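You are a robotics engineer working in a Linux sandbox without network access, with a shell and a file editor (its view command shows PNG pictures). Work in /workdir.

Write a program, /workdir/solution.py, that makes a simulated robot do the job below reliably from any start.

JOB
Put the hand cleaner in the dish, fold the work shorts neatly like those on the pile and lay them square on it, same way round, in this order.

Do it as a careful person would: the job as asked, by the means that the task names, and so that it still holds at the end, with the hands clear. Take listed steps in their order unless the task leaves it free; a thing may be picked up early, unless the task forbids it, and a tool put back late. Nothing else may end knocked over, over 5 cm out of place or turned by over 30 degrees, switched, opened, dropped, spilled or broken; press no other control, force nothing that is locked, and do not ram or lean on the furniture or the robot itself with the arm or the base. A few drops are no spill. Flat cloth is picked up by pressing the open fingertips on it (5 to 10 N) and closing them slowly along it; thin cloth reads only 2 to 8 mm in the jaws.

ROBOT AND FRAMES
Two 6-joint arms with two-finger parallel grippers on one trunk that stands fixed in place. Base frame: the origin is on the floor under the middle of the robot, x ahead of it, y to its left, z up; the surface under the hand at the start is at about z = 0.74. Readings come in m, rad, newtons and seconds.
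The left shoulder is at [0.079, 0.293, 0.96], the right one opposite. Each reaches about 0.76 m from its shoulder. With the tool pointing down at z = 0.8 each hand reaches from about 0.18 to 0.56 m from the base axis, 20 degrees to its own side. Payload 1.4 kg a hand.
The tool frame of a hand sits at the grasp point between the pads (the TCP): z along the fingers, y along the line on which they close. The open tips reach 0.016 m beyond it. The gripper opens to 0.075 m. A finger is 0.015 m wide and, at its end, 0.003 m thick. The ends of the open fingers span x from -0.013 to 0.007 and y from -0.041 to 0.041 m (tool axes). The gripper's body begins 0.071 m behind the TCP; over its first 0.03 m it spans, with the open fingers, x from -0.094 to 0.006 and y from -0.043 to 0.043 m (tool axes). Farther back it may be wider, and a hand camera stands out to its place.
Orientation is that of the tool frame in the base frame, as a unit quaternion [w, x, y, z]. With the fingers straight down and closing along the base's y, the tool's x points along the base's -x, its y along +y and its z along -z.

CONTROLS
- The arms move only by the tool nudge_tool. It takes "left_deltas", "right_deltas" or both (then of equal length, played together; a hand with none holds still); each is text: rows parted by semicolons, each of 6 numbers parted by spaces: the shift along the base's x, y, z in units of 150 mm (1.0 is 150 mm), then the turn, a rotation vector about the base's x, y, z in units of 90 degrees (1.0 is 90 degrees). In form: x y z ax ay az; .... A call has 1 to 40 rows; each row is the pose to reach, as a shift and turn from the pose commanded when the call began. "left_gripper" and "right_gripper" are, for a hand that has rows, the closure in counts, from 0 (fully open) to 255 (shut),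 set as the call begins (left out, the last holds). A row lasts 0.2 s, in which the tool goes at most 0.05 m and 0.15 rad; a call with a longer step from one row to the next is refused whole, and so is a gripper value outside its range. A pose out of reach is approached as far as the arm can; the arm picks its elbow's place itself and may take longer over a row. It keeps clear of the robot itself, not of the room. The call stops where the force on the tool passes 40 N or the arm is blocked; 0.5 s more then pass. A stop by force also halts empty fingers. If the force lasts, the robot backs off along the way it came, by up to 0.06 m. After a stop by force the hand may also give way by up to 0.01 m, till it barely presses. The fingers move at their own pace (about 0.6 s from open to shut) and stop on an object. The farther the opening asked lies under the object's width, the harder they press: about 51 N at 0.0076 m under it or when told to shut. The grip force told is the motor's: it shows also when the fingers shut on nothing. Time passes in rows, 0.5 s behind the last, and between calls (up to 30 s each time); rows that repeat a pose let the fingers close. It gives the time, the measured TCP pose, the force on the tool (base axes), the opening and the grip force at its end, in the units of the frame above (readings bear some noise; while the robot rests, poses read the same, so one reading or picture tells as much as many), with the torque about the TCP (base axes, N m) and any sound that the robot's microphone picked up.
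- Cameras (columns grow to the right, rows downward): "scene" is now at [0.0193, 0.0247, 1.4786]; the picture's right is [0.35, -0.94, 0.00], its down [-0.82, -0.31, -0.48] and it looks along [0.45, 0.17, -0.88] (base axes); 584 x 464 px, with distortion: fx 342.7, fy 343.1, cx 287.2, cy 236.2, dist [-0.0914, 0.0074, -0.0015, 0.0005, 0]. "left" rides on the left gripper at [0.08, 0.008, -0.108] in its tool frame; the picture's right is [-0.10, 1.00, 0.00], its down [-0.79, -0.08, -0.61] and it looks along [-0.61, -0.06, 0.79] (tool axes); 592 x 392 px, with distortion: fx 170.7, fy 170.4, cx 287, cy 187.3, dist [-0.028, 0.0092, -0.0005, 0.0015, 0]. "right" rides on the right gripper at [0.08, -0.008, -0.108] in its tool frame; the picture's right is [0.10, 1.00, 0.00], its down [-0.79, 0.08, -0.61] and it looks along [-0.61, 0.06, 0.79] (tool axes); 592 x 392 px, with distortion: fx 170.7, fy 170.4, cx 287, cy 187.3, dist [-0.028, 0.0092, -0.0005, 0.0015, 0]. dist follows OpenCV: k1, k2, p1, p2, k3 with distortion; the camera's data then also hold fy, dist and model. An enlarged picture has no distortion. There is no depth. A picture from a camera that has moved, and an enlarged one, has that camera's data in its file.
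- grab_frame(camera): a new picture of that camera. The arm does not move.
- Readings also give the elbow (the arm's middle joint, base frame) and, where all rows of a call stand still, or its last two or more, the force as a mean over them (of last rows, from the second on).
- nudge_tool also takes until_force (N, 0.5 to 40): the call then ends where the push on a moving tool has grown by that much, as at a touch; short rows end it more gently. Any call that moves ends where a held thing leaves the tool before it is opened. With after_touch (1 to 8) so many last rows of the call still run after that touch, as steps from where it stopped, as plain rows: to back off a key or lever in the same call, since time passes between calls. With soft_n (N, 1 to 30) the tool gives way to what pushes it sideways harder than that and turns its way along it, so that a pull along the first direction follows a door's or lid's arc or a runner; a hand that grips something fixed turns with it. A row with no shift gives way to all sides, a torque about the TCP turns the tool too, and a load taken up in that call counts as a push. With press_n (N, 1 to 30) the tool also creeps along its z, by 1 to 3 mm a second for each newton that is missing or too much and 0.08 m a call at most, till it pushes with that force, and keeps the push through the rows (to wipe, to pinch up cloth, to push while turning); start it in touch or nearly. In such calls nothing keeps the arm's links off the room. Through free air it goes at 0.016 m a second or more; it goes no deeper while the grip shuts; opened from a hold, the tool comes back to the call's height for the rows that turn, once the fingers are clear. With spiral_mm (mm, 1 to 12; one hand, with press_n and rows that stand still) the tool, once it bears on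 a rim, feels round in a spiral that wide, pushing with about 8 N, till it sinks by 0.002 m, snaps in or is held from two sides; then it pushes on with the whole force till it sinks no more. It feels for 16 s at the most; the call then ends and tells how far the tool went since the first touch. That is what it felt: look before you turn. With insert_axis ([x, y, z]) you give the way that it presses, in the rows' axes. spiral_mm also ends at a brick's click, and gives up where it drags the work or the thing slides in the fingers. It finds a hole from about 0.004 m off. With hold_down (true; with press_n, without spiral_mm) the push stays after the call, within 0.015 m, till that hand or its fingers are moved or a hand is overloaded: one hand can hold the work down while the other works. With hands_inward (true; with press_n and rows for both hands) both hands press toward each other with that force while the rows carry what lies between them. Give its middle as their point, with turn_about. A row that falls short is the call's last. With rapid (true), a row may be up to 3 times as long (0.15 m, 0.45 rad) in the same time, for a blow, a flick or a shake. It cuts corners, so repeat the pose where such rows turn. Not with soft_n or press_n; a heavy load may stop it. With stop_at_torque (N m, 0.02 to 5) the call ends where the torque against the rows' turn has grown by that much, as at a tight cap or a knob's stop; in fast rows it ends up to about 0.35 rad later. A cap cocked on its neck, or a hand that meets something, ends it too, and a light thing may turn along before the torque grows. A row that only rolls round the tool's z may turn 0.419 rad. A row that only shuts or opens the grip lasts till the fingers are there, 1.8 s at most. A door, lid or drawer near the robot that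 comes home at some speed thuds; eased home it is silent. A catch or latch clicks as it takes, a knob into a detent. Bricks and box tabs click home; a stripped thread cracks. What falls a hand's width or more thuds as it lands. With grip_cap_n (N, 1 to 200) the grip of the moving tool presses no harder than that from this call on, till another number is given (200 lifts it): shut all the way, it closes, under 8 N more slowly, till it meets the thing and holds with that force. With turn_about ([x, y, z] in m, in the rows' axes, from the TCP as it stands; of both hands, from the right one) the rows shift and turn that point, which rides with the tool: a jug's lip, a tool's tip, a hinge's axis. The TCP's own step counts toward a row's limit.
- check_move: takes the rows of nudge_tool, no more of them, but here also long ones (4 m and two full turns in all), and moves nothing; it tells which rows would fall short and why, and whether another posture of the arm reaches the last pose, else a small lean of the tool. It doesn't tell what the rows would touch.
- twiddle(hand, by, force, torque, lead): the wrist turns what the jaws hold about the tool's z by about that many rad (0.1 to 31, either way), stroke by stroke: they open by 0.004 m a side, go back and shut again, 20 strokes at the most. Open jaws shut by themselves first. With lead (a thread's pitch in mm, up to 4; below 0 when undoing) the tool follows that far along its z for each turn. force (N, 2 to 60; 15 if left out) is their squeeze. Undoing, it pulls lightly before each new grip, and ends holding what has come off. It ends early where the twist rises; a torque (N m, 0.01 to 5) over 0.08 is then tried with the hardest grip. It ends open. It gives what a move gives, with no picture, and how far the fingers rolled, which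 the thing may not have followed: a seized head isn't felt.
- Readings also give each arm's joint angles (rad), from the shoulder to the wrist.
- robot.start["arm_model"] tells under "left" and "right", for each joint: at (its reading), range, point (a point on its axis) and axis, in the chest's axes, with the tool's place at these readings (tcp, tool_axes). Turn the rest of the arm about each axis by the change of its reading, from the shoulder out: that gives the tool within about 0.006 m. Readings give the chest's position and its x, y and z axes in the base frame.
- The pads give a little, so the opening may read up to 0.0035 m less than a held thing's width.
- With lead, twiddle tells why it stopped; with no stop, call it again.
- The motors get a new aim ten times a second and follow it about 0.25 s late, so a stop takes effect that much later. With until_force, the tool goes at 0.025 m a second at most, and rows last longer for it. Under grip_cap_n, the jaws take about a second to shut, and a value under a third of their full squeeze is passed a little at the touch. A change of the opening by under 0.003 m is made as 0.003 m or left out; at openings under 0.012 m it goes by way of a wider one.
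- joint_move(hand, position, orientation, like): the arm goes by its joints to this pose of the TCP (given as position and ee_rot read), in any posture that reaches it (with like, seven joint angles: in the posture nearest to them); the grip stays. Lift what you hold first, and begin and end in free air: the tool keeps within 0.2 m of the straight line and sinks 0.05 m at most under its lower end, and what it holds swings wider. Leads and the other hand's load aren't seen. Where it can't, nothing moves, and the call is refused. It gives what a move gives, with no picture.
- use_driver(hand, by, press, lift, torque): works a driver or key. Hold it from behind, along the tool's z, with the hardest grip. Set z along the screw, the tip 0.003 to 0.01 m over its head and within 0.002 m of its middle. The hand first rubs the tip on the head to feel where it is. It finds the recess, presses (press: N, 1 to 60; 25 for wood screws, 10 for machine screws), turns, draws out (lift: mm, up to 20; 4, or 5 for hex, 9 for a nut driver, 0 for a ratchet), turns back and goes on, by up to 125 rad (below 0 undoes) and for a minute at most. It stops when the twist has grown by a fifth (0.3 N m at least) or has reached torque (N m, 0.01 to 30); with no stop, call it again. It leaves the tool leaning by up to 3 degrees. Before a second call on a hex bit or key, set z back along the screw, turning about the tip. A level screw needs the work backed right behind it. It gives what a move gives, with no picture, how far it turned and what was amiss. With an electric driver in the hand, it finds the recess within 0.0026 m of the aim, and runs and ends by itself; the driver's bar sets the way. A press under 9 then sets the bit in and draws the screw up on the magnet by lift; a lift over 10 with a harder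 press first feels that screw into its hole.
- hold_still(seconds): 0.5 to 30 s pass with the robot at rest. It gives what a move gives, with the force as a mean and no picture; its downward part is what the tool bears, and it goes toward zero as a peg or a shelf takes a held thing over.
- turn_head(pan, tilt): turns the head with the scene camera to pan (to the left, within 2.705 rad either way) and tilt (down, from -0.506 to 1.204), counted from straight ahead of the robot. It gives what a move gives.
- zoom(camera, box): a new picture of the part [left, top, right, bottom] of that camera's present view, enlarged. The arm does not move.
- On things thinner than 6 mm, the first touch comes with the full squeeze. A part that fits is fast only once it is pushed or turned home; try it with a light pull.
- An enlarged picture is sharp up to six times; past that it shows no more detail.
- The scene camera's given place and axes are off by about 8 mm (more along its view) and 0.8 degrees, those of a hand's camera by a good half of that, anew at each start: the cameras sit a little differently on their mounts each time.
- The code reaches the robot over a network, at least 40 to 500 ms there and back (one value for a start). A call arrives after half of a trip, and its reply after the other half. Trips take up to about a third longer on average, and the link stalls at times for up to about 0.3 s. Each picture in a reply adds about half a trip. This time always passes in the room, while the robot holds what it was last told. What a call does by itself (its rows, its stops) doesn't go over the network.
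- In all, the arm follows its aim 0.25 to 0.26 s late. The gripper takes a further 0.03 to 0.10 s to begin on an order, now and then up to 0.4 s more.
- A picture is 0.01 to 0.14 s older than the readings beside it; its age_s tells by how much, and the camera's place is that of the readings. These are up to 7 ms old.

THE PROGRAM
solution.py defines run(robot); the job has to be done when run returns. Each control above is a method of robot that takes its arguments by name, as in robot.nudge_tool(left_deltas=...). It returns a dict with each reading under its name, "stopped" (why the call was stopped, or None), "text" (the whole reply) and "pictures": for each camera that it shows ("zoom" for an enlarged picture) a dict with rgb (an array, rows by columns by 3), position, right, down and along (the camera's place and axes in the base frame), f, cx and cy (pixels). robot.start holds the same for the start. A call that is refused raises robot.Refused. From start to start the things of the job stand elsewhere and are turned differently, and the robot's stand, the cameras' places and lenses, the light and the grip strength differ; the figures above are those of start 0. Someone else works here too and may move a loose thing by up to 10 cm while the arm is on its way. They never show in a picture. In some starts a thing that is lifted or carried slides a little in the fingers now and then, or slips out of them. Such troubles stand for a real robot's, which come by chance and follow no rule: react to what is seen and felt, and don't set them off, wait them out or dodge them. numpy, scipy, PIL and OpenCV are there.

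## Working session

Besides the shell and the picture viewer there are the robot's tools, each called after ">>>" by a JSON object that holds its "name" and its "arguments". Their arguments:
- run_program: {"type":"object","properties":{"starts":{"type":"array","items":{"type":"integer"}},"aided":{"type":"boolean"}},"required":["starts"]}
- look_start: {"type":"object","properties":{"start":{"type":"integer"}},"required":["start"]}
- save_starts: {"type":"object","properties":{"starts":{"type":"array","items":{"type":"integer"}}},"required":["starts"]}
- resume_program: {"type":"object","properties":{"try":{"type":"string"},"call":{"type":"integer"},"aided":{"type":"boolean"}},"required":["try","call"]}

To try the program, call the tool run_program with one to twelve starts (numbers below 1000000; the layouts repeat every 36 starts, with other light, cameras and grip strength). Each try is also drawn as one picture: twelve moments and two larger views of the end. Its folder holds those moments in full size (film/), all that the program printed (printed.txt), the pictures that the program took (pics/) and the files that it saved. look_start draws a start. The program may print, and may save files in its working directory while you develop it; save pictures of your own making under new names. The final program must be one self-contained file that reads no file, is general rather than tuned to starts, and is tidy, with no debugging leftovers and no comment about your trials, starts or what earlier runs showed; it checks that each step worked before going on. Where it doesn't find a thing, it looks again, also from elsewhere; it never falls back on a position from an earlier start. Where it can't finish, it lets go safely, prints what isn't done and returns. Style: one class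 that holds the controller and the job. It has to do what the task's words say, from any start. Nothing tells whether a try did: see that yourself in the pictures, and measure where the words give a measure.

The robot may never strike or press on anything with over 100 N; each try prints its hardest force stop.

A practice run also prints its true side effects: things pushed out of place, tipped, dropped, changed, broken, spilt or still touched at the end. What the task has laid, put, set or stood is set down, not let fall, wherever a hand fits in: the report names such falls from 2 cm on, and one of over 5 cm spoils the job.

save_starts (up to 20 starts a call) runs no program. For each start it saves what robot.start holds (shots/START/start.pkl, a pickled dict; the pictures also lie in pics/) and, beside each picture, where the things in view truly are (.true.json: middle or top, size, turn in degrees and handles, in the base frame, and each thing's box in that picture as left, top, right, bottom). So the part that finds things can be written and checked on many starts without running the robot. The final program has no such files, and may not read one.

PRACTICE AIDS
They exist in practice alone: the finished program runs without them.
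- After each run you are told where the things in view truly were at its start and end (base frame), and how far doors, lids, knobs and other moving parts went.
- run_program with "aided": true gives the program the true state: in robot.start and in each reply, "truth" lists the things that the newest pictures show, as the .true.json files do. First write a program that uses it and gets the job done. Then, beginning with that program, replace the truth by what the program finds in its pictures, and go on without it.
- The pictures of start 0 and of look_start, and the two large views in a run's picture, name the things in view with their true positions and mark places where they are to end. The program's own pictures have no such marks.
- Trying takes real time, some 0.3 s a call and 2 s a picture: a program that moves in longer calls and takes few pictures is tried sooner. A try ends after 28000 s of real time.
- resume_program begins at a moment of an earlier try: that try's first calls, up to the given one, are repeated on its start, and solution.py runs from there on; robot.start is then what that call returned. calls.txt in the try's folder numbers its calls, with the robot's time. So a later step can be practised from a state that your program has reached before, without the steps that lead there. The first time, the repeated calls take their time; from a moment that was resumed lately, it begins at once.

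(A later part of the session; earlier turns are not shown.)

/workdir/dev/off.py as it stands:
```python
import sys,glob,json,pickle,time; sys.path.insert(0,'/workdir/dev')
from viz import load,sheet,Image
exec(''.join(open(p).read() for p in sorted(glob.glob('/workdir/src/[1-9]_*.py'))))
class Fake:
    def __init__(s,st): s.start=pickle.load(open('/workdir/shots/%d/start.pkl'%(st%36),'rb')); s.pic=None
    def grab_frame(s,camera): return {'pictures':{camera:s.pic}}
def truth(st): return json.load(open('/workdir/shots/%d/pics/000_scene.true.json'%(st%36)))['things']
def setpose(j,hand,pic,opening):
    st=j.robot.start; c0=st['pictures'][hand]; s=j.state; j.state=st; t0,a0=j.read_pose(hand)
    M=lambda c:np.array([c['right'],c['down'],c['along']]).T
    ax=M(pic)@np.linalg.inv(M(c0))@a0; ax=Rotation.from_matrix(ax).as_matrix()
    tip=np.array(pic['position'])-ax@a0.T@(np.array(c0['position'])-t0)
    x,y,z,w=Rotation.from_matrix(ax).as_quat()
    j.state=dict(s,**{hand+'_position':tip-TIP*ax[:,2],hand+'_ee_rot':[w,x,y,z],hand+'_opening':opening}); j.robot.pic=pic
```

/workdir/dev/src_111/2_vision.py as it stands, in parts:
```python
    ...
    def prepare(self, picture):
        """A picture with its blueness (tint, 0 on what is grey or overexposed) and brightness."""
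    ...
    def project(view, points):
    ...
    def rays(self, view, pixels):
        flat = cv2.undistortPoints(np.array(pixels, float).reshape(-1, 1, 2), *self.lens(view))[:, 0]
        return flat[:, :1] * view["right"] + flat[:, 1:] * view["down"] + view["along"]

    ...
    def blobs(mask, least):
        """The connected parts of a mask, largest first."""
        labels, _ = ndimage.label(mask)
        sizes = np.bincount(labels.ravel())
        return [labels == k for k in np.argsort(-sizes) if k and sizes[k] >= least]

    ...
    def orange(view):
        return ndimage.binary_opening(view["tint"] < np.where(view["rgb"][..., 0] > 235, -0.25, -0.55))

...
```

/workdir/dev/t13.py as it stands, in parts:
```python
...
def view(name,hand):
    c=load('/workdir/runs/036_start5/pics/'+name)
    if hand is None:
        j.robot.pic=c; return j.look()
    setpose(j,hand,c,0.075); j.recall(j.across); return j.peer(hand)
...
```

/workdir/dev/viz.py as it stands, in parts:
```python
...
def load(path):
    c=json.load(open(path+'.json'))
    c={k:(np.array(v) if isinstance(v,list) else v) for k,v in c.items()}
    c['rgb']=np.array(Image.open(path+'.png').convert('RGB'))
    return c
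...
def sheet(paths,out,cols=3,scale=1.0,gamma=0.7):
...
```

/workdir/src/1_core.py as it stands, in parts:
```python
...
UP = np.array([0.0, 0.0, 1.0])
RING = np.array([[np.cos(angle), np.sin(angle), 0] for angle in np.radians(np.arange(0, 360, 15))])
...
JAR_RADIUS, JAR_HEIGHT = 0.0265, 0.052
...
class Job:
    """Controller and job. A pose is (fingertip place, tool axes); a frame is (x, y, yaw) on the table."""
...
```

```bash
cd /workdir; cat src/*.py | sed -n 800,1050p; cat dev/t62.py; cat dev/e33.py; cat dev/expbase.py
```

```text
            place = self.spot(frame, 0, self.grips["left"][1] - v, height if 0 < height - z < 0.02 else z)
            goals[hand] = place, self.attitude(frame[2] - 90, pitch, lean)
        return goals

    def drape(self, target, pitch):
        """Lift the shorts till both ends hang from the fold, and lay them out on the pile from its far side."""
        start = self.shifted(self.shorts, np.mean([grip[0] for grip in self.grips.values()]))
        over = self.shifted(target, 0.18)
        way = [(start, 0.88, 10, 0), (start, 1.05, 45, 0), ((start + over) / 2, 1.05, 52, 0.5), (over, 1.05, 60, 1)]
        way += [(self.shifted(target, u), z, lean, 1) for u, z, lean in (
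            (0.3, 1.05, 70), (0.3, 1.05, 70), (0.295, 1.0, 70), (0.265, 0.955, 65), (0.2, 0.915, 50), (0.14, 0.87, 35),
            (0.095, 0.825, 15))]
        for frame, z, lean, share in way:
            pitches = 8 + share * (pitch - 8), share * np.interp(z, [0.8, 0.95], [10, 0])
            self.move(self.span(frame, z, lean, pitches), 0.15 if z > 1.04 else 0.1)
            if not self.holds(HANDS):
                return False
        return True

    def drag(self, frame, pitch):
        """Draw the fold to a frame just over the pile, the hands leant towards the robot as far as its body allows."""
        lean = self.lean_at(min(self.spot(frame, 0, self.grips[hand][1], 0)[0] for hand in HANDS))
        for _ in range(4):
            while lean > -20 and self.meets_body(self.span(frame, PILE_TOP + 0.025, lean, (pitch, 10))):
                lean -= 4
            goals = self.span(frame, PILE_TOP + 0.025, lean, (pitch, 10))
            if max(self.miss(hand, goal) for hand, goal in goals.items()) < 0.005:
                break
            if not self.move(goals, 0.06):
                lean = max(lean - 4, -22)

    @staticmethod
    def lean_at(x):
        """How far a hand low over the pile can lean towards the robot."""
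        return np.interp(x, [0.18, 0.205, 0.24, 0.29], [-18, -3, 15, 35])

    def square_up(self, target, pitch):
        """Draw the shorts towards the robot till the waistband lies on the pile's far edge.

        The hand that draws further swings them to its side.
        """
        goal, rest = np.array([0.061, 0.056]), 0.04
        for _ in range(5):
            self.drag(self.shifted(target, goal[0], 0, np.degrees((goal[1] - goal[0]) / 0.22)), pitch)
            at = self.local(target, np.array([self.pose(hand)[0] for hand in HANDS]))[:, 0]
            beyond, aside = self.find_overhang() or (at - rest, 0)
            rest = at - beyond
            swing = np.clip(1.3 * aside, -0.008, 0.018)
            pulls = np.clip(beyond.mean() - abs(swing) / 2, 0, 0.018) + np.maximum([-swing, swing], 0)
            pulls = np.maximum(np.min([pulls, beyond + 0.018, at - 0.008], 0), 0)
            if pulls.max() < 0.005:
                break
            goal = at - pulls

    def smooth_fold(self, pitch):
        """Let go, tip the crests that the fingers leave over towards the robot, press them down and withdraw."""
        way, starts, ends = self.along(self.pile[2]), {}, {}
        for hand, tilt in zip(HANDS, (pitch, 10)):
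            place = np.r_[self.pose(hand)[0][:2], PILE_TOP + 0.012] - 0.016 * way
            axes = self.attitude(self.pile[2] - 90, tilt, self.lean_at(place[0]) - 5)
            starts[hand], ends[hand] = (place + 0.035 * way + 0.03 * UP, axes), (place, axes)
        self.rise(HANDS, -0.008, 0.06)
        if self.let_go(HANDS):
            self.move(self.above(starts, 0.02), 0.15, 0.004)
            self.settle(starts, 0.004)
            self.move(ends, 0.05)
            self.stay(HANDS, 4, press_n=8, insert_axis=[0, 0, -1])
            self.move({hand: (self.pose(hand)[0] + [0.008, 0, 0.07], self.pose(hand)[1]) for hand in HANDS}, 0.1)
        self.move({"left": (np.array([0.38, 0.1, 0.95]), self.attitude(-50, 20)),
                   "right": (self.pose("right")[0] + [0.08, 0.03, 0.08], self.attitude(-45, 10))})

    def lies_on_pile(self):
        """Whether the scene camera shows next to no cloth beyond the pile's edges."""
        view = self.look()
        cloth = np.all([self.top_view(view, self.blue(view), z) > 0.5 for z in (CLOTH_TOP, PILE_TOP + 0.025)], 0)
        off = np.abs(self.local(self.pile, GRID[cloth]) - [FOLDED_LENGTH / 2, -FOLDED_WIDTH / 2])
        return np.any(off > [FOLDED_LENGTH / 2 + 0.025, FOLDED_WIDTH / 2 + 0.025], 1).sum() < 20

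    def stack_shorts(self):
        """Fold the halved shorts across and lay them on the pile."""
        if not self.take_fold():
            return False
        target = self.shifted(self.pile, 0, FOLD_ROLL - self.crease - 0.006)
        reach = self.bearing("left", self.spot(target, 0.05, self.grips["left"][1], 0))[1]
        pitch = np.interp(reach, [0.46, 0.6], [15, 36])
        if not self.drape(target, pitch):
            return False
        self.square_up(target, pitch)
        self.smooth_fold(pitch)
        self.park()
        return self.lies_on_pile()

    # ------------------------------------------------------------ hand cleaner

    def find_jar_and_dish(self):
        """Note the hand cleaner's foot and the dish's floor in the last scene picture. True if both show."""
        self.jar = self.find_jar(self.scene, PILE_TOP, 1e-4)
        if self.jar is not None and not self.over_pile(self.jar, -0.005):
            self.jar = self.find_jar(self.scene, DISH_FLOOR, 1e-4)
        beyond = np.r_[self.spot(self.pile, 0.38, -0.03, DISH_FLOOR), 0, 0, 0]
        self.dish = self.find_dish(self.scene, beyond, [0.27, 0.27, 0.001, 0.005, 0.005, np.pi / 4])
        return self.jar is not None and self.dish is not None

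    @staticmethod
    def jar_grip(foot, axes, gap=0.0):
        """The right hand's pose at the hand cleaner, or at a gap behind and above it."""
        return {"right": (foot + (JAR_GRIP + 0.8 * gap) * UP + (TIP - 0.003 - gap) * axes[:, 2], axes)}

    def jar_attitude(self, foot, pitch):
        """Tool axes, at this pitch if possible, in which the right hand gets at the hand cleaner past the body."""
        bearing, distance = self.bearing("right", foot)
        least = np.interp(distance, [0.24, 0.38], [55, 0])
        choices = [self.attitude(bearing + side * (least + more), tilt)
                   for tilt in (pitch, pitch / 2, 0) for more in (0, 20, 40) for side in (-1, 1)]
        for axes in choices:
            goal = self.jar_grip(foot - [0.01, 0, 0], axes)
            reached = self.feasible("right", [goal["right"]])[0][1]
            if np.linalg.norm(self.between(reached, axes)) < 0.1 and not self.meets_body(goal):
                return axes
        return choices[-1]

    def take_jar(self, foot, pitch):
        """Grip the hand cleaner from above and behind, led by the hand's camera, and lift it off."""
        self.move({"right": (np.array([0.38, -0.31, 1.02]), self.attitude(0, 30))}, opening=WIDE)
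        if self.mount["right"] is None:     # the fingertips show best over the flat shorts
            self.move({"right": (np.array([0.38, -0.1, 0.95]), self.attitude(30))})
            self.peer("right")
        gap, axes = 0.06, self.jar_attitude(foot, pitch)
        for _ in range(8):
            goal = self.jar_grip(foot, axes, gap)
            self.move(goal, 0.2 if gap > 0.05 else 0.08)
            self.settle(goal, 0.003 + 0.1 * gap)
            expected, foot = foot, self.find_jar(self.peer("right"), foot[2], 0.03)
            if foot is None:
                return False
            if np.linalg.norm(foot - expected) > 0.014 + 0.4 * gap:
                self.rise(["right"], 0.1 - gap)
                gap, axes = 0.06, self.jar_attitude(foot, pitch)
            elif gap:
                gap = 0.035 if gap > 0.05 else 0
            else:
                self.stay(["right"], 3, 0.0)
                self.rise(["right"], 0.025, 0.08)
                return self.holds_jar()
        return False

    def holds_jar(self):
        return 0.04 < self.opening("right") < 0.062

    def carry_jar(self, goal, axes, held, speed):
        """Take the hand cleaner's foot to a place in short legs, which keep the arm's sag small."""
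        tip, start = self.pose("right")
        for pose in self.subdivide({"right": [(tip, start), (goal - axes @ held, axes)]}, 0.13, 1)["right"]:
            self.move({"right": pose}, speed)
            if not self.holds_jar():
                return False
        self.settle({"right": pose}, 0.004)
        return self.holds_jar()

    def jar_in_hand(self, view):
        """The held hand cleaner's foot from the fingertips, in tool axes."""
        tip, axes = self.pose("right")
        foot = self.find_jar(view, tip[2] - 0.025, 0.05)
        return axes.T @ (-0.025 * UP if foot is None else foot - tip)

    def stand_jar(self, dish, yaw, pitch):
        """Carry the hand cleaner low to the dish, aim anew by the hand's camera and set it on the dish's floor."""
        held = self.jar_in_hand(self.peer("right"))
        for _ in range(4):
            bearing, distance = self.bearing("right", dish)
            axes = self.attitude(bearing, pitch)
            short = np.interp(distance, [0.68, 0.71], [0, 0.006]) * self.along(bearing)
            if not self.carry_jar(dish - short + 0.055 * UP, axes, held, 0.12):
                return False
            view, tip = self.peer("right"), self.pose("right")[0]
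            held = self.jar_in_hand(view)
            seen = self.find_dish(view, np.r_[dish, 0, 0, yaw], [0.11, 0.11, 0.02, 0.06, 0.06, 0.2])
            if seen is None:
                return False
            expected, dish = dish, tip + self.turn(-seen[3:] * [1, 1, 0]) @ (seen[:3] - tip)
            if np.linalg.norm(dish - expected) > 0.035:
                continue
            if not self.carry_jar(dish - short + 0.028 * UP, axes, held, 0.06):
                return False
            for _ in range(2):
                self.move({"right": (dish - short - 0.005 * UP - axes @ held, axes)}, 0.04)
                tip, reached = self.pose("right")
                height = (tip + reached @ held - dish)[2]
                if height < 0.001:
                    break
            if height < 0.011:
                return True
            self.rise(["right"], 0.03)
        return False

    def put_jar_in_dish(self):
        """Take the hand cleaner to the dish; where that fails, stand it down again within easy reach and go on."""
        for _ in range(6):
            if not self.survey(self.find_jar_and_dish):
                return False
            if np.linalg.norm(self.jar - self.dish[:3]) < 0.022:
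                return True
            pitch = np.interp(self.bearing("right", self.dish)[1], [0.52, 0.6, 0.66, 0.71], [25, 35, 48, 58])
            if self.take_jar(self.jar, min(pitch, 50)):
                tip, axes = self.pose("right")
                upright = np.degrees(np.arccos(-axes[2, 2])) > pitch - 14
                if not (upright and self.stand_jar(self.dish[:3], self.dish[5], pitch)) and self.holds_jar():
                    tip[0] = max(tip[0], 0.33)
                    self.move({"right": (tip + 0.01 * UP, axes)}, 0.1)
                    self.move({"right": (tip - 0.027 * UP, axes)}, 0.04)
            self.stay(["right"], 3, 0.07)
            tip, axes = self.pose("right")
            self.move({"right": (tip + 0.05 * UP - 0.05 * axes[:, 2], axes)}, 0.1)
        return False


    # --------------------------------------------------------------------- job

    def give_up(self):
        """Lower what the hands still hold to what lies under it, let go and take the hands clear."""
        hands = [hand for hand in HANDS if self.state[hand + "_grip_force"] > 10 and self.holds([hand])]
        goals = {hand: self.pose(hand) for hand in hands}
        for tip, _ in goals.values():
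            tip[2] = min(tip[2], 0.025 + (PILE_TOP if self.over_pile(tip, 0.02) else TABLE))
        if hands:
            self.move(goals, 0.08)
            self.let_go(hands)
        self.park()

    def run(self):
        steps = [(self.put_jar_in_dish, "putting the hand cleaner in the dish"),
                 (self.halve_shorts, "folding the shorts lengthwise"),
                 (self.stack_shorts, "folding the shorts across and laying them on the pile")]
        while steps:
            try:
                if not steps[0][0]():
                    break
            except self.robot.Refused as refusal:
                print("Refused:", refusal)
                break
            steps.pop(0)
        if steps:
            print("Not done: " + "; ".join(name for _, name in steps))
            self.give_up()
        else:
            print("Done.")


def run(robot):
    Job(robot).run()
from off import *
ims=[]
for run,sel in eval(sys.argv[1]):
    j=Job(Fake(int(run.split('start')[1])))
    for p in eval('sorted(glob.glob("/workdir/runs/%s/pics/*_right.png"))[%s]'%(run,sel)):
        v=j.prepare(load(p[:-4])); m=j.orange(v); f=j.find_jar(v,0.772,0.03)
        im=(255*(v['rgb']/255.)**0.7).astype(np.uint8)
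        cs,_=cv2.findContours(m.astype(np.uint8),cv2.RETR_LIST,cv2.CHAIN_APPROX_NONE); cv2.drawContours(im,cs,-1,(0,255,0),1)
        if f is not None:
          for q in j.project(v,f+np.r_[JAR_RADIUS*RING,JAR_RADIUS*RING+JAR_HEIGHT*UP]): cv2.circle(im,(int(q[0]),int(q[1])),1,(255,0,0),-1)
        im=im[:330,100:480].copy(); cv2.putText(im,'%s %s cam %s'%(run[-2:],p[-13:-10],np.round(v['position']*1000).astype(int)),(4,300),0,0.5,(255,255,0),1); cv2.putText(im,'%s h%d'%(None if f is None else np.round(f*1000).astype(int),np.degrees(np.arctan2(v['along'][1],v['along'][0]))),(4,320),0,0.5,(255,255,0),1); ims.append(im)
sheet(ims,'/workdir/pics/a.png',4,1.0)

class E(Dev):
    """first carry the jar to a given awkward place, then do the jar step"""
    def save(s,n): pass
    def jar_attitude(s,foot,pitch):
        a=Job.jar_attitude(s,foot,pitch); e=Rotation.from_matrix(a@np.diag([-1.,1,-1])).as_euler('ZXY',degrees=True); print(' at',_I(foot),'h%.0f p%.0f'%(e[0],-e[2]),end=';'); return a
    def take_jar(s,*a):
        r=Job.take_jar(s,*a); print(' took',r,s.robot.n,end=';'); return r
    def plant(s,u,v):
        s.survey(s.find_jar_and_dish); goal=s.spot(s.pile,u,v,PILE_TOP); ax=s.attitude(80 if goal[1]>-0.3 else -80,5)
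        s.jar_attitude=lambda *a: ax
        s.take_jar(s.jar,5); del s.jar_attitude
        t,_=s.pose('right'); t[:2]=goal[:2]; s.move({'right':(t+0.01*UP,ax)},0.1); s.settle({'right':(t+0.01*UP,ax)}); s.move({'right':(t-0.027*UP,ax)},0.04); s.stay(['right'],3,0.07); s.rise(['right'],0.1); print('planted',_I(goal))
    def go(s,st):
        if st: s.plant(*st)
        print(s.put_jar_in_dish())
PLACES={20:(0.04,-0.2),5:(0.04,-0.06),32:(0.05,-0.13),7:(0.045,-0.07),29:(0.06,-0.22),34:(0.04,-0.04),21:(0.07,-0.1)}
def run(robot):
    s=E(Count(robot)); s.go(PLACES.get(s.layout))


import pickle as _pk, json as _js, os as _os
def _I(a): return ' '.join('%d'%v for v in np.round(np.ravel(a)*1000))
class Dev(Job):
    def __init__(s, robot, load=None):
        if load:
            s.__dict__.update(_pk.load(open(load,'rb'))); s.robot=robot; s.state=robot.start
        else:
            Job.__init__(s, robot); s.truths()
    def truths(s):
        T=s.robot.start.get('truth',[]); c=[t for t in T if 'own_corners' in t]
        def far(i):
            U=_js.load(open('/workdir/shots/%d/pics/000_scene.true.json'%i))['things']; D={t['name']:t for t in U if 'centre' in t and not t['name'].startswith('folded')}
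            p=_pk.load(open('/workdir/shots/%d/start.pkl'%i,'rb'))
            return sum(np.abs(np.array(t['centre'])-D[t['name']]['centre']).sum() for t in T if t['name'] in D and 'centre' in t)+0.1*np.abs(np.array(p['left_position'])-s.robot.start['left_position']).sum()+0.1*np.abs(np.array(p['right_position'])-s.robot.start['right_position']).sum()
        s.layout=min(range(36),key=far); U=_js.load(open('/workdir/shots/%d/pics/000_scene.true.json'%s.layout))['things']
        C=np.array([t for t in U if 'own_corners' in t][0]['own_corners'])[:,:2]; h=(C[0]+C[1])/2; w=(C[2]+C[3])/2; s.tf=np.r_[h,np.degrees(np.arctan2(*(w-h)[::-1]))]
        pl=max([t for t in U if t['name'].startswith('folded')],key=lambda t:t['centre'][2]); f=np.r_[pl['centre'][:2],pl['yaw']+90]; s.pf=np.r_[s.spot(f,-0.139,0.158,0)[:2],f[2]]
    def save(s,name):
        open(name+'.stamp','w').write(_js.dumps(list(s.state['left_joint angles'])+list(s.state['right_joint angles'])+list(s.state['left_ft_force'])+[s.state['time_s']/100]))
        _pk.dump({k:v for k,v in s.__dict__.items() if k not in ('robot','state')},open(name+'.pkl','wb'))
        print(' [%s %d]'%(name,s.robot.n),end='')
    def send(s,*a,**k):
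        Job.send(s,*a,**k)
        for l in s.state['text'].split('\n'):
            if not l.startswith(('time_s','left_','right_','chest','head pan','left joints','right joints','hardest press','stops so far')): print(' !%d'%s.robot.n,l[:1]+('B' if 'body' in l else 'R') if 'out of reach' in l else l[:120],end=';')
    def note(s,tag,hands=HANDS):
        print(' %s '%tag+' | '.join('%s z%d op%.1f'%(_I(s.local(s.pile if tag[0]=='u' else s.shorts,s.pose(h)[0])),s.pose(h)[0][2]*1000,s.opening(h)*1000) for h in hands),end=';')
    def locate(s,hand):
        ok=Job.locate(s,hand)
        if not ok: print(' loc',hand,'FAILED',end=';')
        return ok
    def cloth_has_moved(s):
        before = ndimage.binary_dilation(s.blue(s.scene), iterations=4); r=Job.cloth_has_moved(s)
        n=(s.blue(s.scene)&~before).sum(); n>200 and print(' new%d'%n,end=';'); return r
    def stay(s,hands,rows,opening=None,**k):
        w=lambda:' | '.join('%d,%.1f'%(s.local(s.shorts,s.pose(h)[0])[0]*1000,np.degrees(np.arcsin(s.pose(h)[1][2,1]))) for h in hands)
        two='press_n' in k and k['press_n']>10 and len(hands)==2
        Job.stay(s,hands,rows,opening,**k)

    def pinch(s,goals,*a,**k):
        Job.pinch(s,goals,*a,**k); print(' pinch',' '.join('%.1f'%(s.opening(h)*1000) for h in goals),end=';')
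    def find_waist_rims(s):
        r=Job.find_waist_rims(s); print(' rim',r and _I(r[0]-r[1]),end=''); return r
    def find_overhang(s):
        r=Job.find_overhang(s); print(' over',r if r is None else _I(r[0])+' a'+_I(r[1]),'at',_I(s.local(s.pile,np.array([s.pose(h)[0] for h in HANDS]))),end=';'); return r
    def put_jar_in_dish(s):
        r=Job.put_jar_in_dish(s); print('layout',s.layout,'jar',r,end=';'); s.save('jar'); return r
    def halve_shorts(s):
        r=Job.halve_shorts(s); s.halved(); print(' crease',_I(s.crease),end=';'); s.save('half'); return r
    def take_fold(s):
        r=Job.take_fold(s); s.nspan=0
        if r:
            P,t=s.corners(s.zoom())
            if P is not None: print(' drawn',_I((s.local(s.lower,P)-s.before)[[1,2,4],0]),end=';')
        s.save('held'); return r
    def span(s,*a):
        s.nspan=getattr(s,'nspan',99)+1
        if s.nspan==-5:
            P,t=s.corners(s.robot.zoom(camera='scene',box=[200,100,583,400]))
            if P is not None:
                T=np.array([s.pose(h)[0] for h in HANDS]); e=T[0]-T[1]; d=np.linalg.norm(e); e/=d; Q=P-T[1]; al=Q@e
                print('\n HANG drop',_I(np.linalg.norm(Q-al[:,None]*e,axis=1)),'along',_I(al),'apart %d'%(d*1000),end=';')
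        return Job.span(s,*a)
    def smooth_fold(s,*a):
        Job.smooth_fold(s,*a)
    def square_up(s,*a):
        s.save('draped'); Job.square_up(s,*a); s.save('square')
    def stack_shorts(s):
        r=Job.stack_shorts(s); s.result(); return r
    def side(s):
        g=(s.spot(s.pile,0.075,0.07,0.80),s.attitude(s.pile[2]-90,38)); s.move({'left':[(np.array([0.38,0.3,1.0]),s.attitude(0,25)),(g[0]+[0.03,0.05,0.1],g[1]),g]},opening=WIDE)
        v=s.peer('left'); p=s.project(v,s.spot(s.pile,0.03,-0.1,0.79)); s.robot.zoom(camera='left',box=[int(p[0]-75),int(p[1]-45),int(p[0]+75),int(p[1]+45)]); s.rise(['left'],0.1)
    def corners(s,r):
        c=[t for t in r.get('truth',[]) if 'own_corners' in t]
        return (np.array(c[0]['own_corners']+[c[0]['neck']]),c[0]) if c else (None,None)
    def halved(s):
        """truth of the top half in the lower half's frame, and that frame against the one seen"""
        P,t=s.corners(s.zoom())
        if P is None: return
        way=P[2,:2]-P[1,:2]; yaw=np.degrees(np.arctan2(way[1],way[0])-np.arctan2(0.120,0.485)); f=np.r_[s.spot(np.r_[P[1,:2],yaw],0,0.317,0)[:2],yaw]
        s.lower=f; L=s.before=s.local(f,P); print('\n HALF hem',_I(L[0]-L[1]),'waist',_I(L[3]-L[2]),'top',t['top_z'],end=';')
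    def zoom(s,frame=None,u=0.24,v=-0.15,r=0.34):
        c=s.spot(s.shorts if frame is None else frame,u,v,0.75); p=s.project(s.scene,c+r*np.array([[0.8,1,0],[0.8,-1,0],[-0.8,1,0],[-0.8,-1,0]]))
        lo,hi=np.maximum(p.min(0),0),np.minimum(p.max(0),[583,463])
        return s.robot.zoom(camera='scene',box=[int(lo[0]),int(lo[1]),int(hi[0]),int(hi[1])])
    def result(s):
        P,t=s.corners(s.zoom(s.pile,0.15,-0.16,0.28))
        if P is not None:
            L=s.local(s.pf,P); print(' RESULT hems',_I(L[0]),'/',_I(L[1]),'waists',_I(L[3]),'/',_I(L[2]),'neck',_I(L[4]),'top',t['top_z'],'m',_I((0.485-L[2,0]+L[1,0])/2),'dif',_I(L[2,1]-L[1,1]))
    def snap(s,u): pass
    def variant(s,tag):
        for k in range(999):
            try: _os.makedirs('/workdir/dev/count/%s/%d'%(tag,k)); return k
            except FileExistsError: pass
class Count:
    def __init__(s,r,n=0): s.r=r; s.start=r.start; s.Refused=r.Refused; s.n=n
    def __getattr__(s,k):
        f=getattr(s.r,k)
        def g(**kw):
            s.n+=1; return f(**kw)
        return g
np.set_printoptions(precision=3,suppress=True)

def resumed(robot,cls):
    import glob
    r=robot.start; me=np.array(list(r['left_joint angles'])+list(r['right_joint angles'])+list(r['left_ft_force'])+[r['time_s']/100]); w=np.r_[np.ones(14),0.002,0.002,0.002,1]
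    p=min(glob.glob('/workdir/runs/*/*.stamp'),key=lambda p:np.abs(w*(np.array(_js.load(open(p)))-me)).sum())
    print('from',p[14:-6],end=';'); return cls(Count(robot),load=p[:-6]+'.pkl')
```

```bash
cd /workdir; cat dev/off.py; cat dev/t63.py; ls runs | tail -30; ls runs/118_start73 runs/118_start73/pics; cat runs/118_start73/printed.txt
```

```text
import sys,glob,json,pickle,time; sys.path.insert(0,'/workdir/dev')
from viz import load,sheet,Image
exec(''.join(open(p).read() for p in sorted(glob.glob('/workdir/src/[1-9]_*.py'))))
class Fake:
    def __init__(s,st): s.start=pickle.load(open('/workdir/shots/%d/start.pkl'%(st%36),'rb')); s.pic=None
    def grab_frame(s,camera): return {'pictures':{camera:s.pic}}
def truth(st): return json.load(open('/workdir/shots/%d/pics/000_scene.true.json'%(st%36)))['things']
def setpose(j,hand,pic,opening):
    st=j.robot.start; c0=st['pictures'][hand]; s=j.state; j.state=st; t0,a0=j.read_pose(hand)
    M=lambda c:np.array([c['right'],c['down'],c['along']]).T
    ax=M(pic)@np.linalg.inv(M(c0))@a0; ax=Rotation.from_matrix(ax).as_matrix()
    tip=np.array(pic['position'])-ax@a0.T@(np.array(c0['position'])-t0)
    x,y,z,w=Rotation.from_matrix(ax).as_quat()
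    j.state=dict(s,**{hand+'_position':tip-TIP*ax[:,2],hand+'_ee_rot':[w,x,y,z],hand+'_opening':opening}); j.robot.pic=pic
from off import *
ims=[]
L=[('118_start73','020'),('118_start73','025'),('118_start73','030'),('118_start7','036'),('118_start7','042'),('107_start61','037'),('107_start63','012'),('107_start58','012'),('107_start58','016'),('107_start64','012'),('107_start66','014'),('107_start49','011')]
for run,n in L:
    j=Job(Fake(int(run.split('start')[1]))); v=j.prepare(load('/workdir/runs/%s/pics/%s_right'%(run,n)))
    t=v['tint']; im=np.zeros(t.shape+(3,),np.uint8)
    for th,c in ((0.1,(60,60,60)),(-0.1,(0,0,200)),(-0.2,(0,160,0)),(-0.3,(220,220,0)),(-0.4,(255,128,0)),(-0.55,(255,0,0))): im[t<th]=c
    im=im[:280,130:440].copy(); cv2.putText(im,run[-2:]+' '+n,(4,14),0,0.5,(255,255,255),1); ims.append(im)
sheet(ims,'/workdir/pics/a.png',4,1.2)
108_start61
109_start59
110_start62
111_start61
112_start59
113_start62
114_start61
115_start49
116_start68
116_start69
116_start70
116_start71
116_start72
116_start73
116_start74
116_start75
116_start76
116_start77
116_start78
116_start79
117_start73
118_start20
118_start21
118_start29
118_start32
118_start34
118_start5
118_start61
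118_start7
118_start73
runs/118_start73:
calls.txt
film
film.png
pics
printed.txt
solution.py

runs/118_start73/pics:
000_left.json
000_left.png
000_right.json
000_right.png
000_scene.json
000_scene.png
003_scene.json
003_scene.png
008_right.json
008_right.png
014_right.json
014_right.png
017_right.json
017_right.png
020_right.json
020_right.png
025_right.json
025_right.png
030_right.json
030_right.png
036_right.json
036_right.png
039_right.json
039_right.png
045_scene.json
045_scene.png
051_right.json
051_right.png
053_right.json
053_right.png
057_right.json
057_right.png
063_scene.json
063_scene.png
069_right.json
069_right.png
071_right.json
071_right.png
073_right.json
073_right.png
079_right.json
079_right.png
084_right.json
084_right.png
090_right.json
090_right.png
094_right.json
094_right.png
100_right.json
100_right.png
107_scene.json
107_scene.png
113_right.json
113_right.png
115_right.json
115_right.png
121_right.json
121_right.png
127_scene.json
127_scene.png
132_right.json
132_right.png
135_right.json
135_right.png
137_right.json
137_right.png
142_right.json
142_right.png
147_right.json
147_right.png
152_right.json
152_right.png
156_right.json
156_right.png
159_right.json
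159_right.png
169_scene.json
169_scene.png
174_right.json
174_right.png
176_right.json
176_right.png
180_right.json
180_right.png
186_right.json
186_right.png
191_right.json
191_right.png
196_right.json
196_right.png
199_right.json
199_right.png
203_right.json
203_right.png
 at 361 -251 772 h-20 p50; at 307 -240 775 h63 p50; at 320 -204 782 h61 p50; at 349 -185 749 h-5 p50; at 308 -238 778 h63 p50; took False 33; at 305 -257 772 h62 p50; took False 48; at 305 -256 772 h62 p50; at 318 -204 785 h62 p50; at 350 -191 751 h-7 p50; at 308 -238 777 h63 p50; at 352 -169 743 h1 p50; at 307 -238 778 h63 p50; took False 85; at 305 -256 772 h62 p50; took False 102; at 305 -256 772 h62 p50; at 320 -203 785 h61 p50; at 350 -188 749 h-6 p50; at 307 -238 778 h63 p50; at 316 -210 782 h62 p50; took False 139; at 305 -257 772 h62 p50; at 322 -190 790 h60 p50; at 351 -195 753 h-8 p50; at 307 -238 777 h63 p50; at 313 -224 779 h62 p50; took False 178;layout 1 jar False;False
```

```bash
cd /workdir/dev; cat > t64.py <<'EOF'
from off import *
TH=float(sys.argv[2]); IT=int(sys.argv[3])
def grown(j,v):
    parts = [part for part in j.blobs(j.orange(v), 60)[:4] if np.percentile(v["tint"][part], 25) < np.interp(np.median(v["light"][part]), [30, 150], [-0.85, -0.6])]
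    if not parts: return None,None
    weak=ndimage.binary_opening(v['tint']<TH,iterations=IT)|j.orange(v)
    return parts[0],ndimage.binary_propagation(parts[0],mask=weak)
ims=[]
for run,sel in eval(sys.argv[1]):
    j=Job(Fake(int(run.split('start')[1])))
    for n in sel.split():
        v=j.prepare(load('/workdir/runs/%s/pics/%s_right'%(run,n))); a,b=grown(j,v)
        im=(255*(v['rgb']/255.)**0.6).astype(np.uint8)
        if a is not None:
          for m,c in ((b,(0,255,255)),(a,(0,255,0))):
            cs,_=cv2.findContours(m.astype(np.uint8),cv2.RETR_LIST,cv2.CHAIN_APPROX_NONE); cv2.drawContours(im,cs,-1,c,1)
        im=im[:280,130:440].copy(); cv2.putText(im,run[-2:]+' '+n,(4,14),0,0.5,(255,255,0),1); ims.append(im)
sheet(ims,'/workdir/pics/a.png',4,1.3)
EOF
python t64.py "[('118_start73','017 020 025 030 036 039'),('118_start7','036 042'),('107_start61','037'),('107_start58','012 016'),('107_start66','014')]" -0.3 2
```

```text
(no output)
```

View /workdir/pics/a.png

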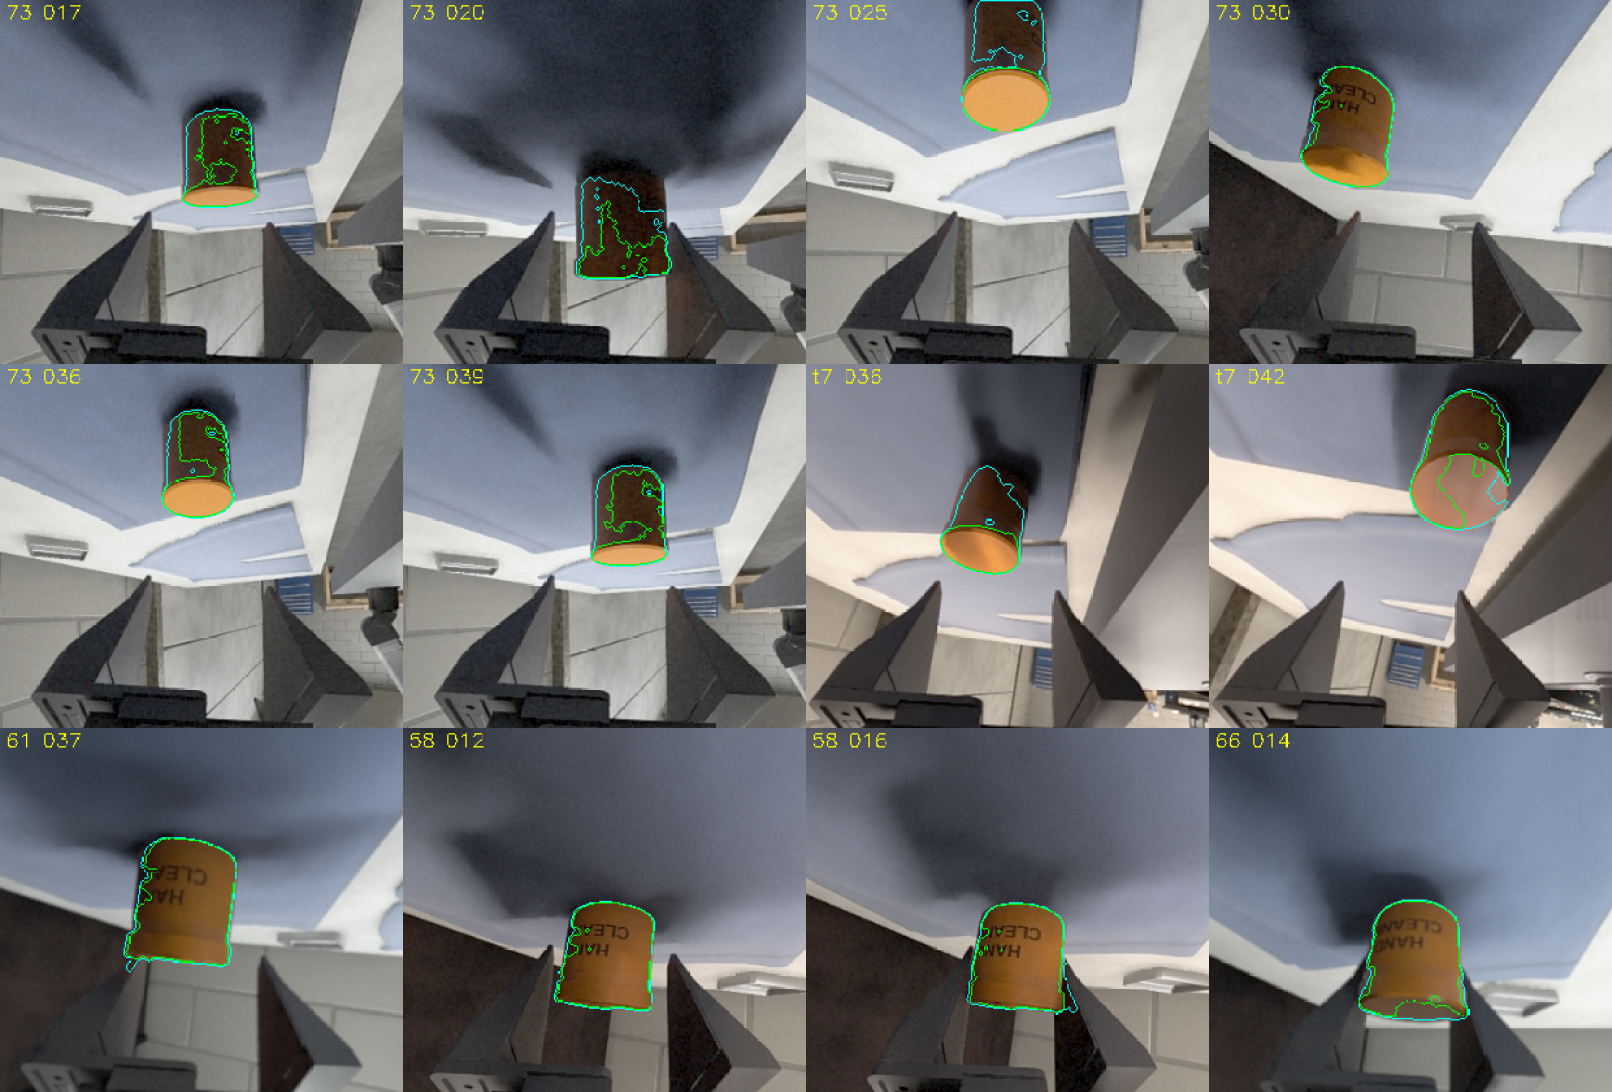

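```bash
cd /workdir/dev; cat > t65.py <<'EOF'
from off import *
TH=float(sys.argv[1]); IT=int(sys.argv[2])
class N(Job):
    def find_jar(self, view, z, slack):
        orange=self.orange(view)
        parts = [part for part in self.blobs(orange, 60)[:4] if np.percentile(view["tint"][part], 25)
                 < np.interp(np.median(view["light"][part]), [30, 150], [-0.85, -0.6])]
        if not parts:
            return None
        shaded = ndimage.binary_opening(view["tint"] < TH, iterations=IT)
        self.m=ndimage.binary_propagation(parts[0], mask=orange | shaded)
        pixels = np.argwhere(self.m)[:, ::-1]
        model = np.r_[JAR_RADIUS * RING, (JAR_RADIUS + 0.001) * RING + JAR_HEIGHT * UP]
        ray = self.rays(view, pixels.mean(0))[0]
        guess = view["position"] + ray * view["f"] * 0.055 / np.sqrt(len(pixels)) - JAR_HEIGHT / 2 * UP
        extents = (pixels @ RING[:, :2].T).max(0) + 0.3
        return optimize.least_squares(
            lambda foot: np.r_[np.arcsinh((self.project(view, foot + model) @ RING[:, :2].T).max(0) - extents),
                               3 * (foot[2] - z) / slack], guess, x_scale=0.01).x
D=[];ims=[]
for run in sorted(glob.glob('/workdir/runs/%s_start*'%sys.argv[3])):
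    st=int(run.split('start')[1]); j=Job(Fake(st)); n=N(Fake(st))
    for p in sorted(glob.glob(run+'/pics/*_%s.png'%sys.argv[4])):
        k=int(p.split('/')[-1][:3])
        if k>int(sys.argv[5]): break
        try: v=j.prepare(load(p[:-4]))
        except Exception as e: continue
        if 'dist' not in v: continue
        z,sl=(0.772,0.05) if sys.argv[4]=='right' else (0.772,1e-4)
        a=j.find_jar(v,z,sl)
        if a is None: continue
        b=n.find_jar(v,z,sl); d=np.array([v['right'],v['down'],v['along']])@(b-a); D.append(d)
        if np.linalg.norm(d)>float(sys.argv[6]):
            im=(255*(v['rgb']/255.)**0.6).astype(np.uint8)
            cs,_=cv2.findContours(n.m.astype(np.uint8),cv2.RETR_LIST,cv2.CHAIN_APPROX_NONE); cv2.drawContours(im,cs,-1,(0,255,255),1)
            for f,c in ((a,(255,0,0)),(b,(0,255,0))):
              for q in j.project(v,f+np.r_[JAR_RADIUS*RING,JAR_RADIUS*RING+JAR_HEIGHT*UP]): cv2.circle(im,(int(q[0]),int(q[1])),1,c,-1)
            c=np.clip(j.project(v,b+0.026*UP).astype(int),90,[490,300]); im=im[c[1]-90:c[1]+90,c[0]-90:c[0]+90].copy(); cv2.putText(im,'%d %d d%.0f'%(st,k,1000*np.linalg.norm(d)),(4,14),0,0.5,(255,255,0),1); ims.append(im)
D=np.array(D)*1000; print(len(D),np.median(D,0),np.percentile(np.linalg.norm(D,axis=1),[50,80,90,95,99]),len(ims))
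if ims: sheet(ims[:: 1+len(ims)//33],'/workdir/pics/a.png',8,1.1)
EOF
python t65.py -0.3 3 '1[01][67]' right 45 0.004; python t65.py -0.3 3 '1[01][67]' scene 45 0.002;  python t65.py -0.3 4 '1[01][67]' right 45 0.003
```

```text
164 [-0.03500214  0.88501832 -3.44480261] [ 3.82746538  8.47537291 11.870226   14.8958438  20.53943968] 81
144 [-0.08797611  0.09180826 -0.04677406] [0.38112871 0.71172516 1.27914879 1.70386569 4.76808493] 5
164 [ 0.00709325  0.73944966 -3.19103871] [ 3.43701521  7.92431916 10.93252806 13.0295162  19.39479092] 98
```

View /workdir/pics/a.png

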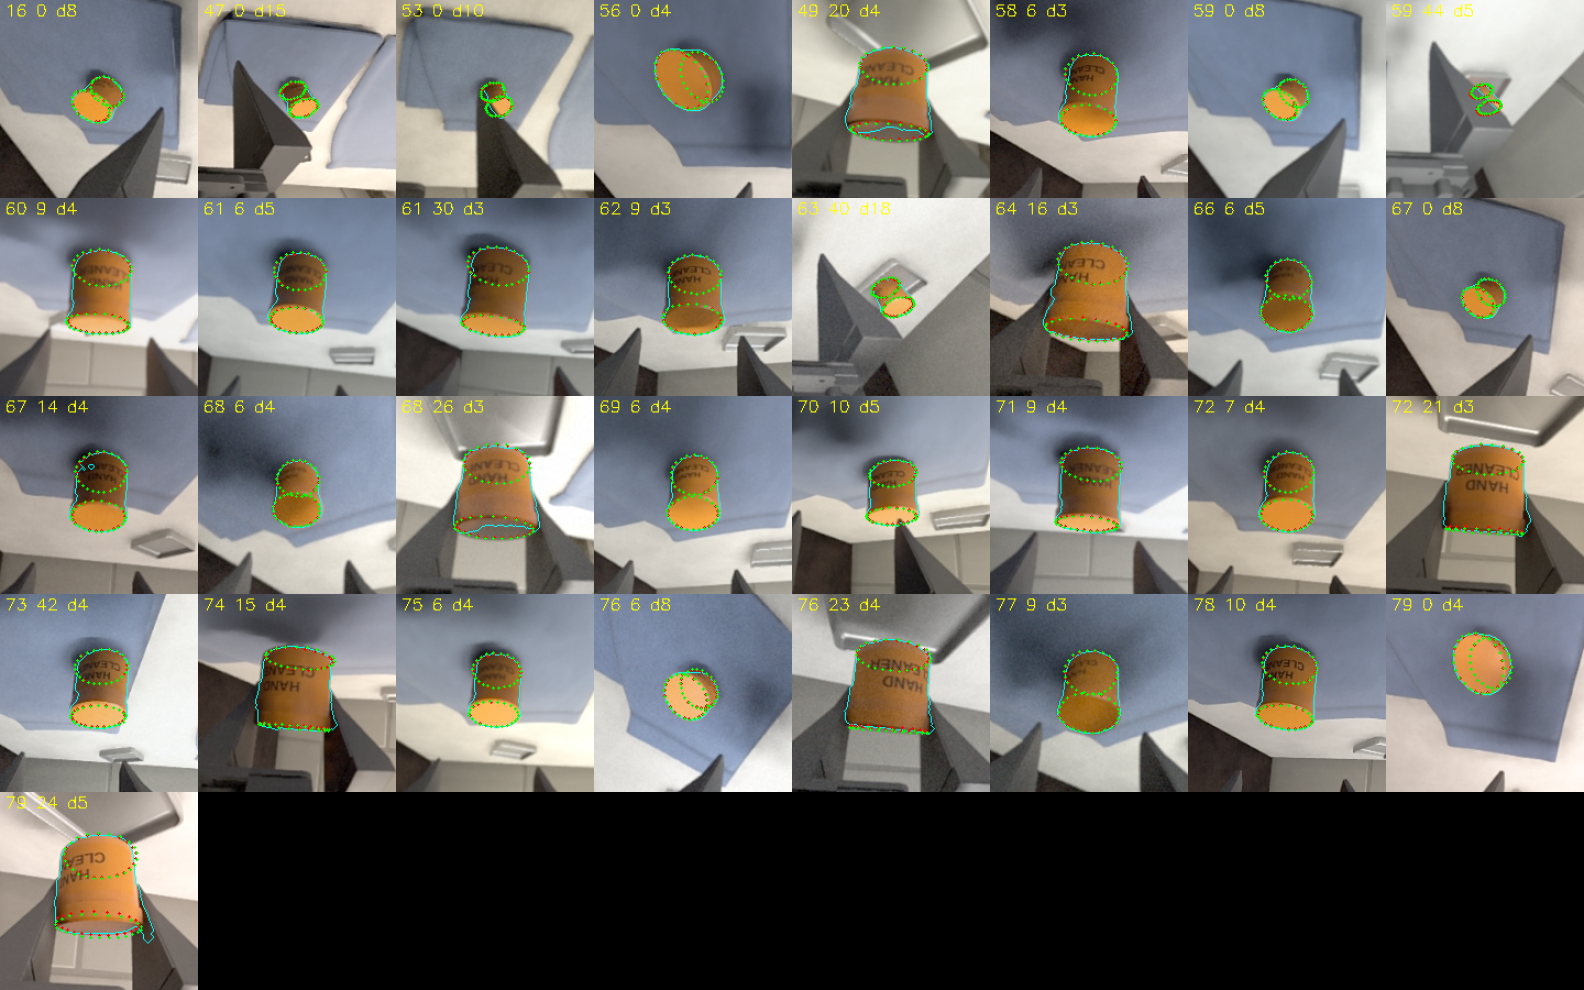

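```bash
cd /workdir/dev; sed -i 's/shaded = ndimage.binary_opening(view\["tint"\] < TH, iterations=IT)/shaded = ndimage.binary_erosion(ndimage.binary_opening(view["tint"] < TH, iterations=IT))/' t65.py; python t65.py -0.3 3 '1[01][67]' right 45 0.003;  python t65.py -0.28 3 '1[01][67]' right 45 0.003; python t65.py -0.28 3 '118' right 60 0.004
```

```text
164 [ 0.          0.00021029 -0.09263156] [0.1969621  1.06525704 1.56898854 3.61661218 6.18827243] 10
164 [ 0.          0.00065446 -0.1822714 ] [ 0.27349558  1.58664008  2.59352851  4.29210681 11.72154842] 15
88 [ 0.          0.09358537 -1.25925669] [ 1.38513953  4.89476494 21.78618337 32.82900184 71.12677931] 22
```

View /workdir/pics/a.png

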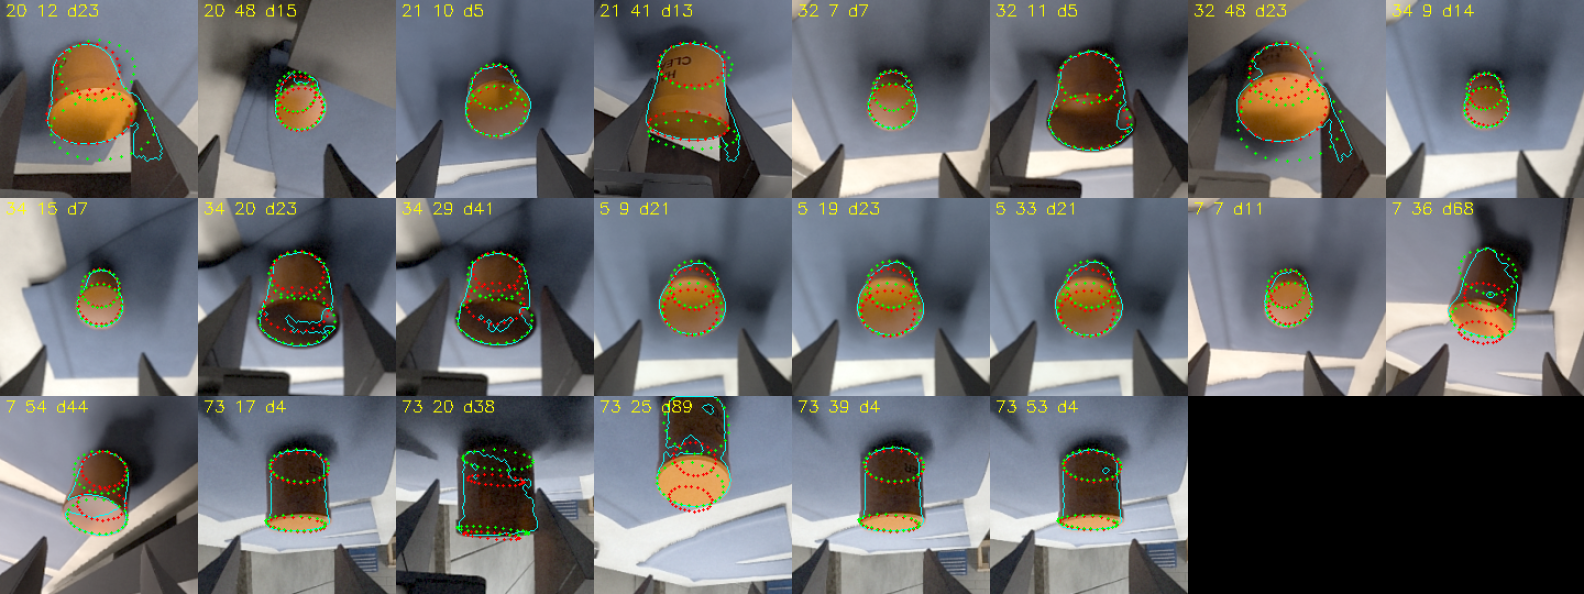

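```bash
cd /workdir/dev; sed -i 's/shaded = ndimage.binary_erosion(ndimage.binary_opening(view\["tint"\] < TH, iterations=IT))/shaded = ndimage.binary_dilation(ndimage.binary_erosion(ndimage.binary_fill_holes(view["tint"] < TH), iterations=IT), iterations=IT-1)/' t65.py; python t65.py -0.28 9 '1[01][67]' right 45 0.003; cp ../pics/a.png ../pics/b.png; python t65.py -0.28 9 '118' right 60 0.004
```

```text
164 [ 0.          0.         -0.01985947] [0.03564821 0.35491698 0.63325531 0.92572445 3.45297283] 3
88 [ 0.00000000e+00  3.14673308e-05 -7.04480191e-01] [ 0.92168699  3.94505216 20.53988554 31.23556328 70.98292959] 18
```

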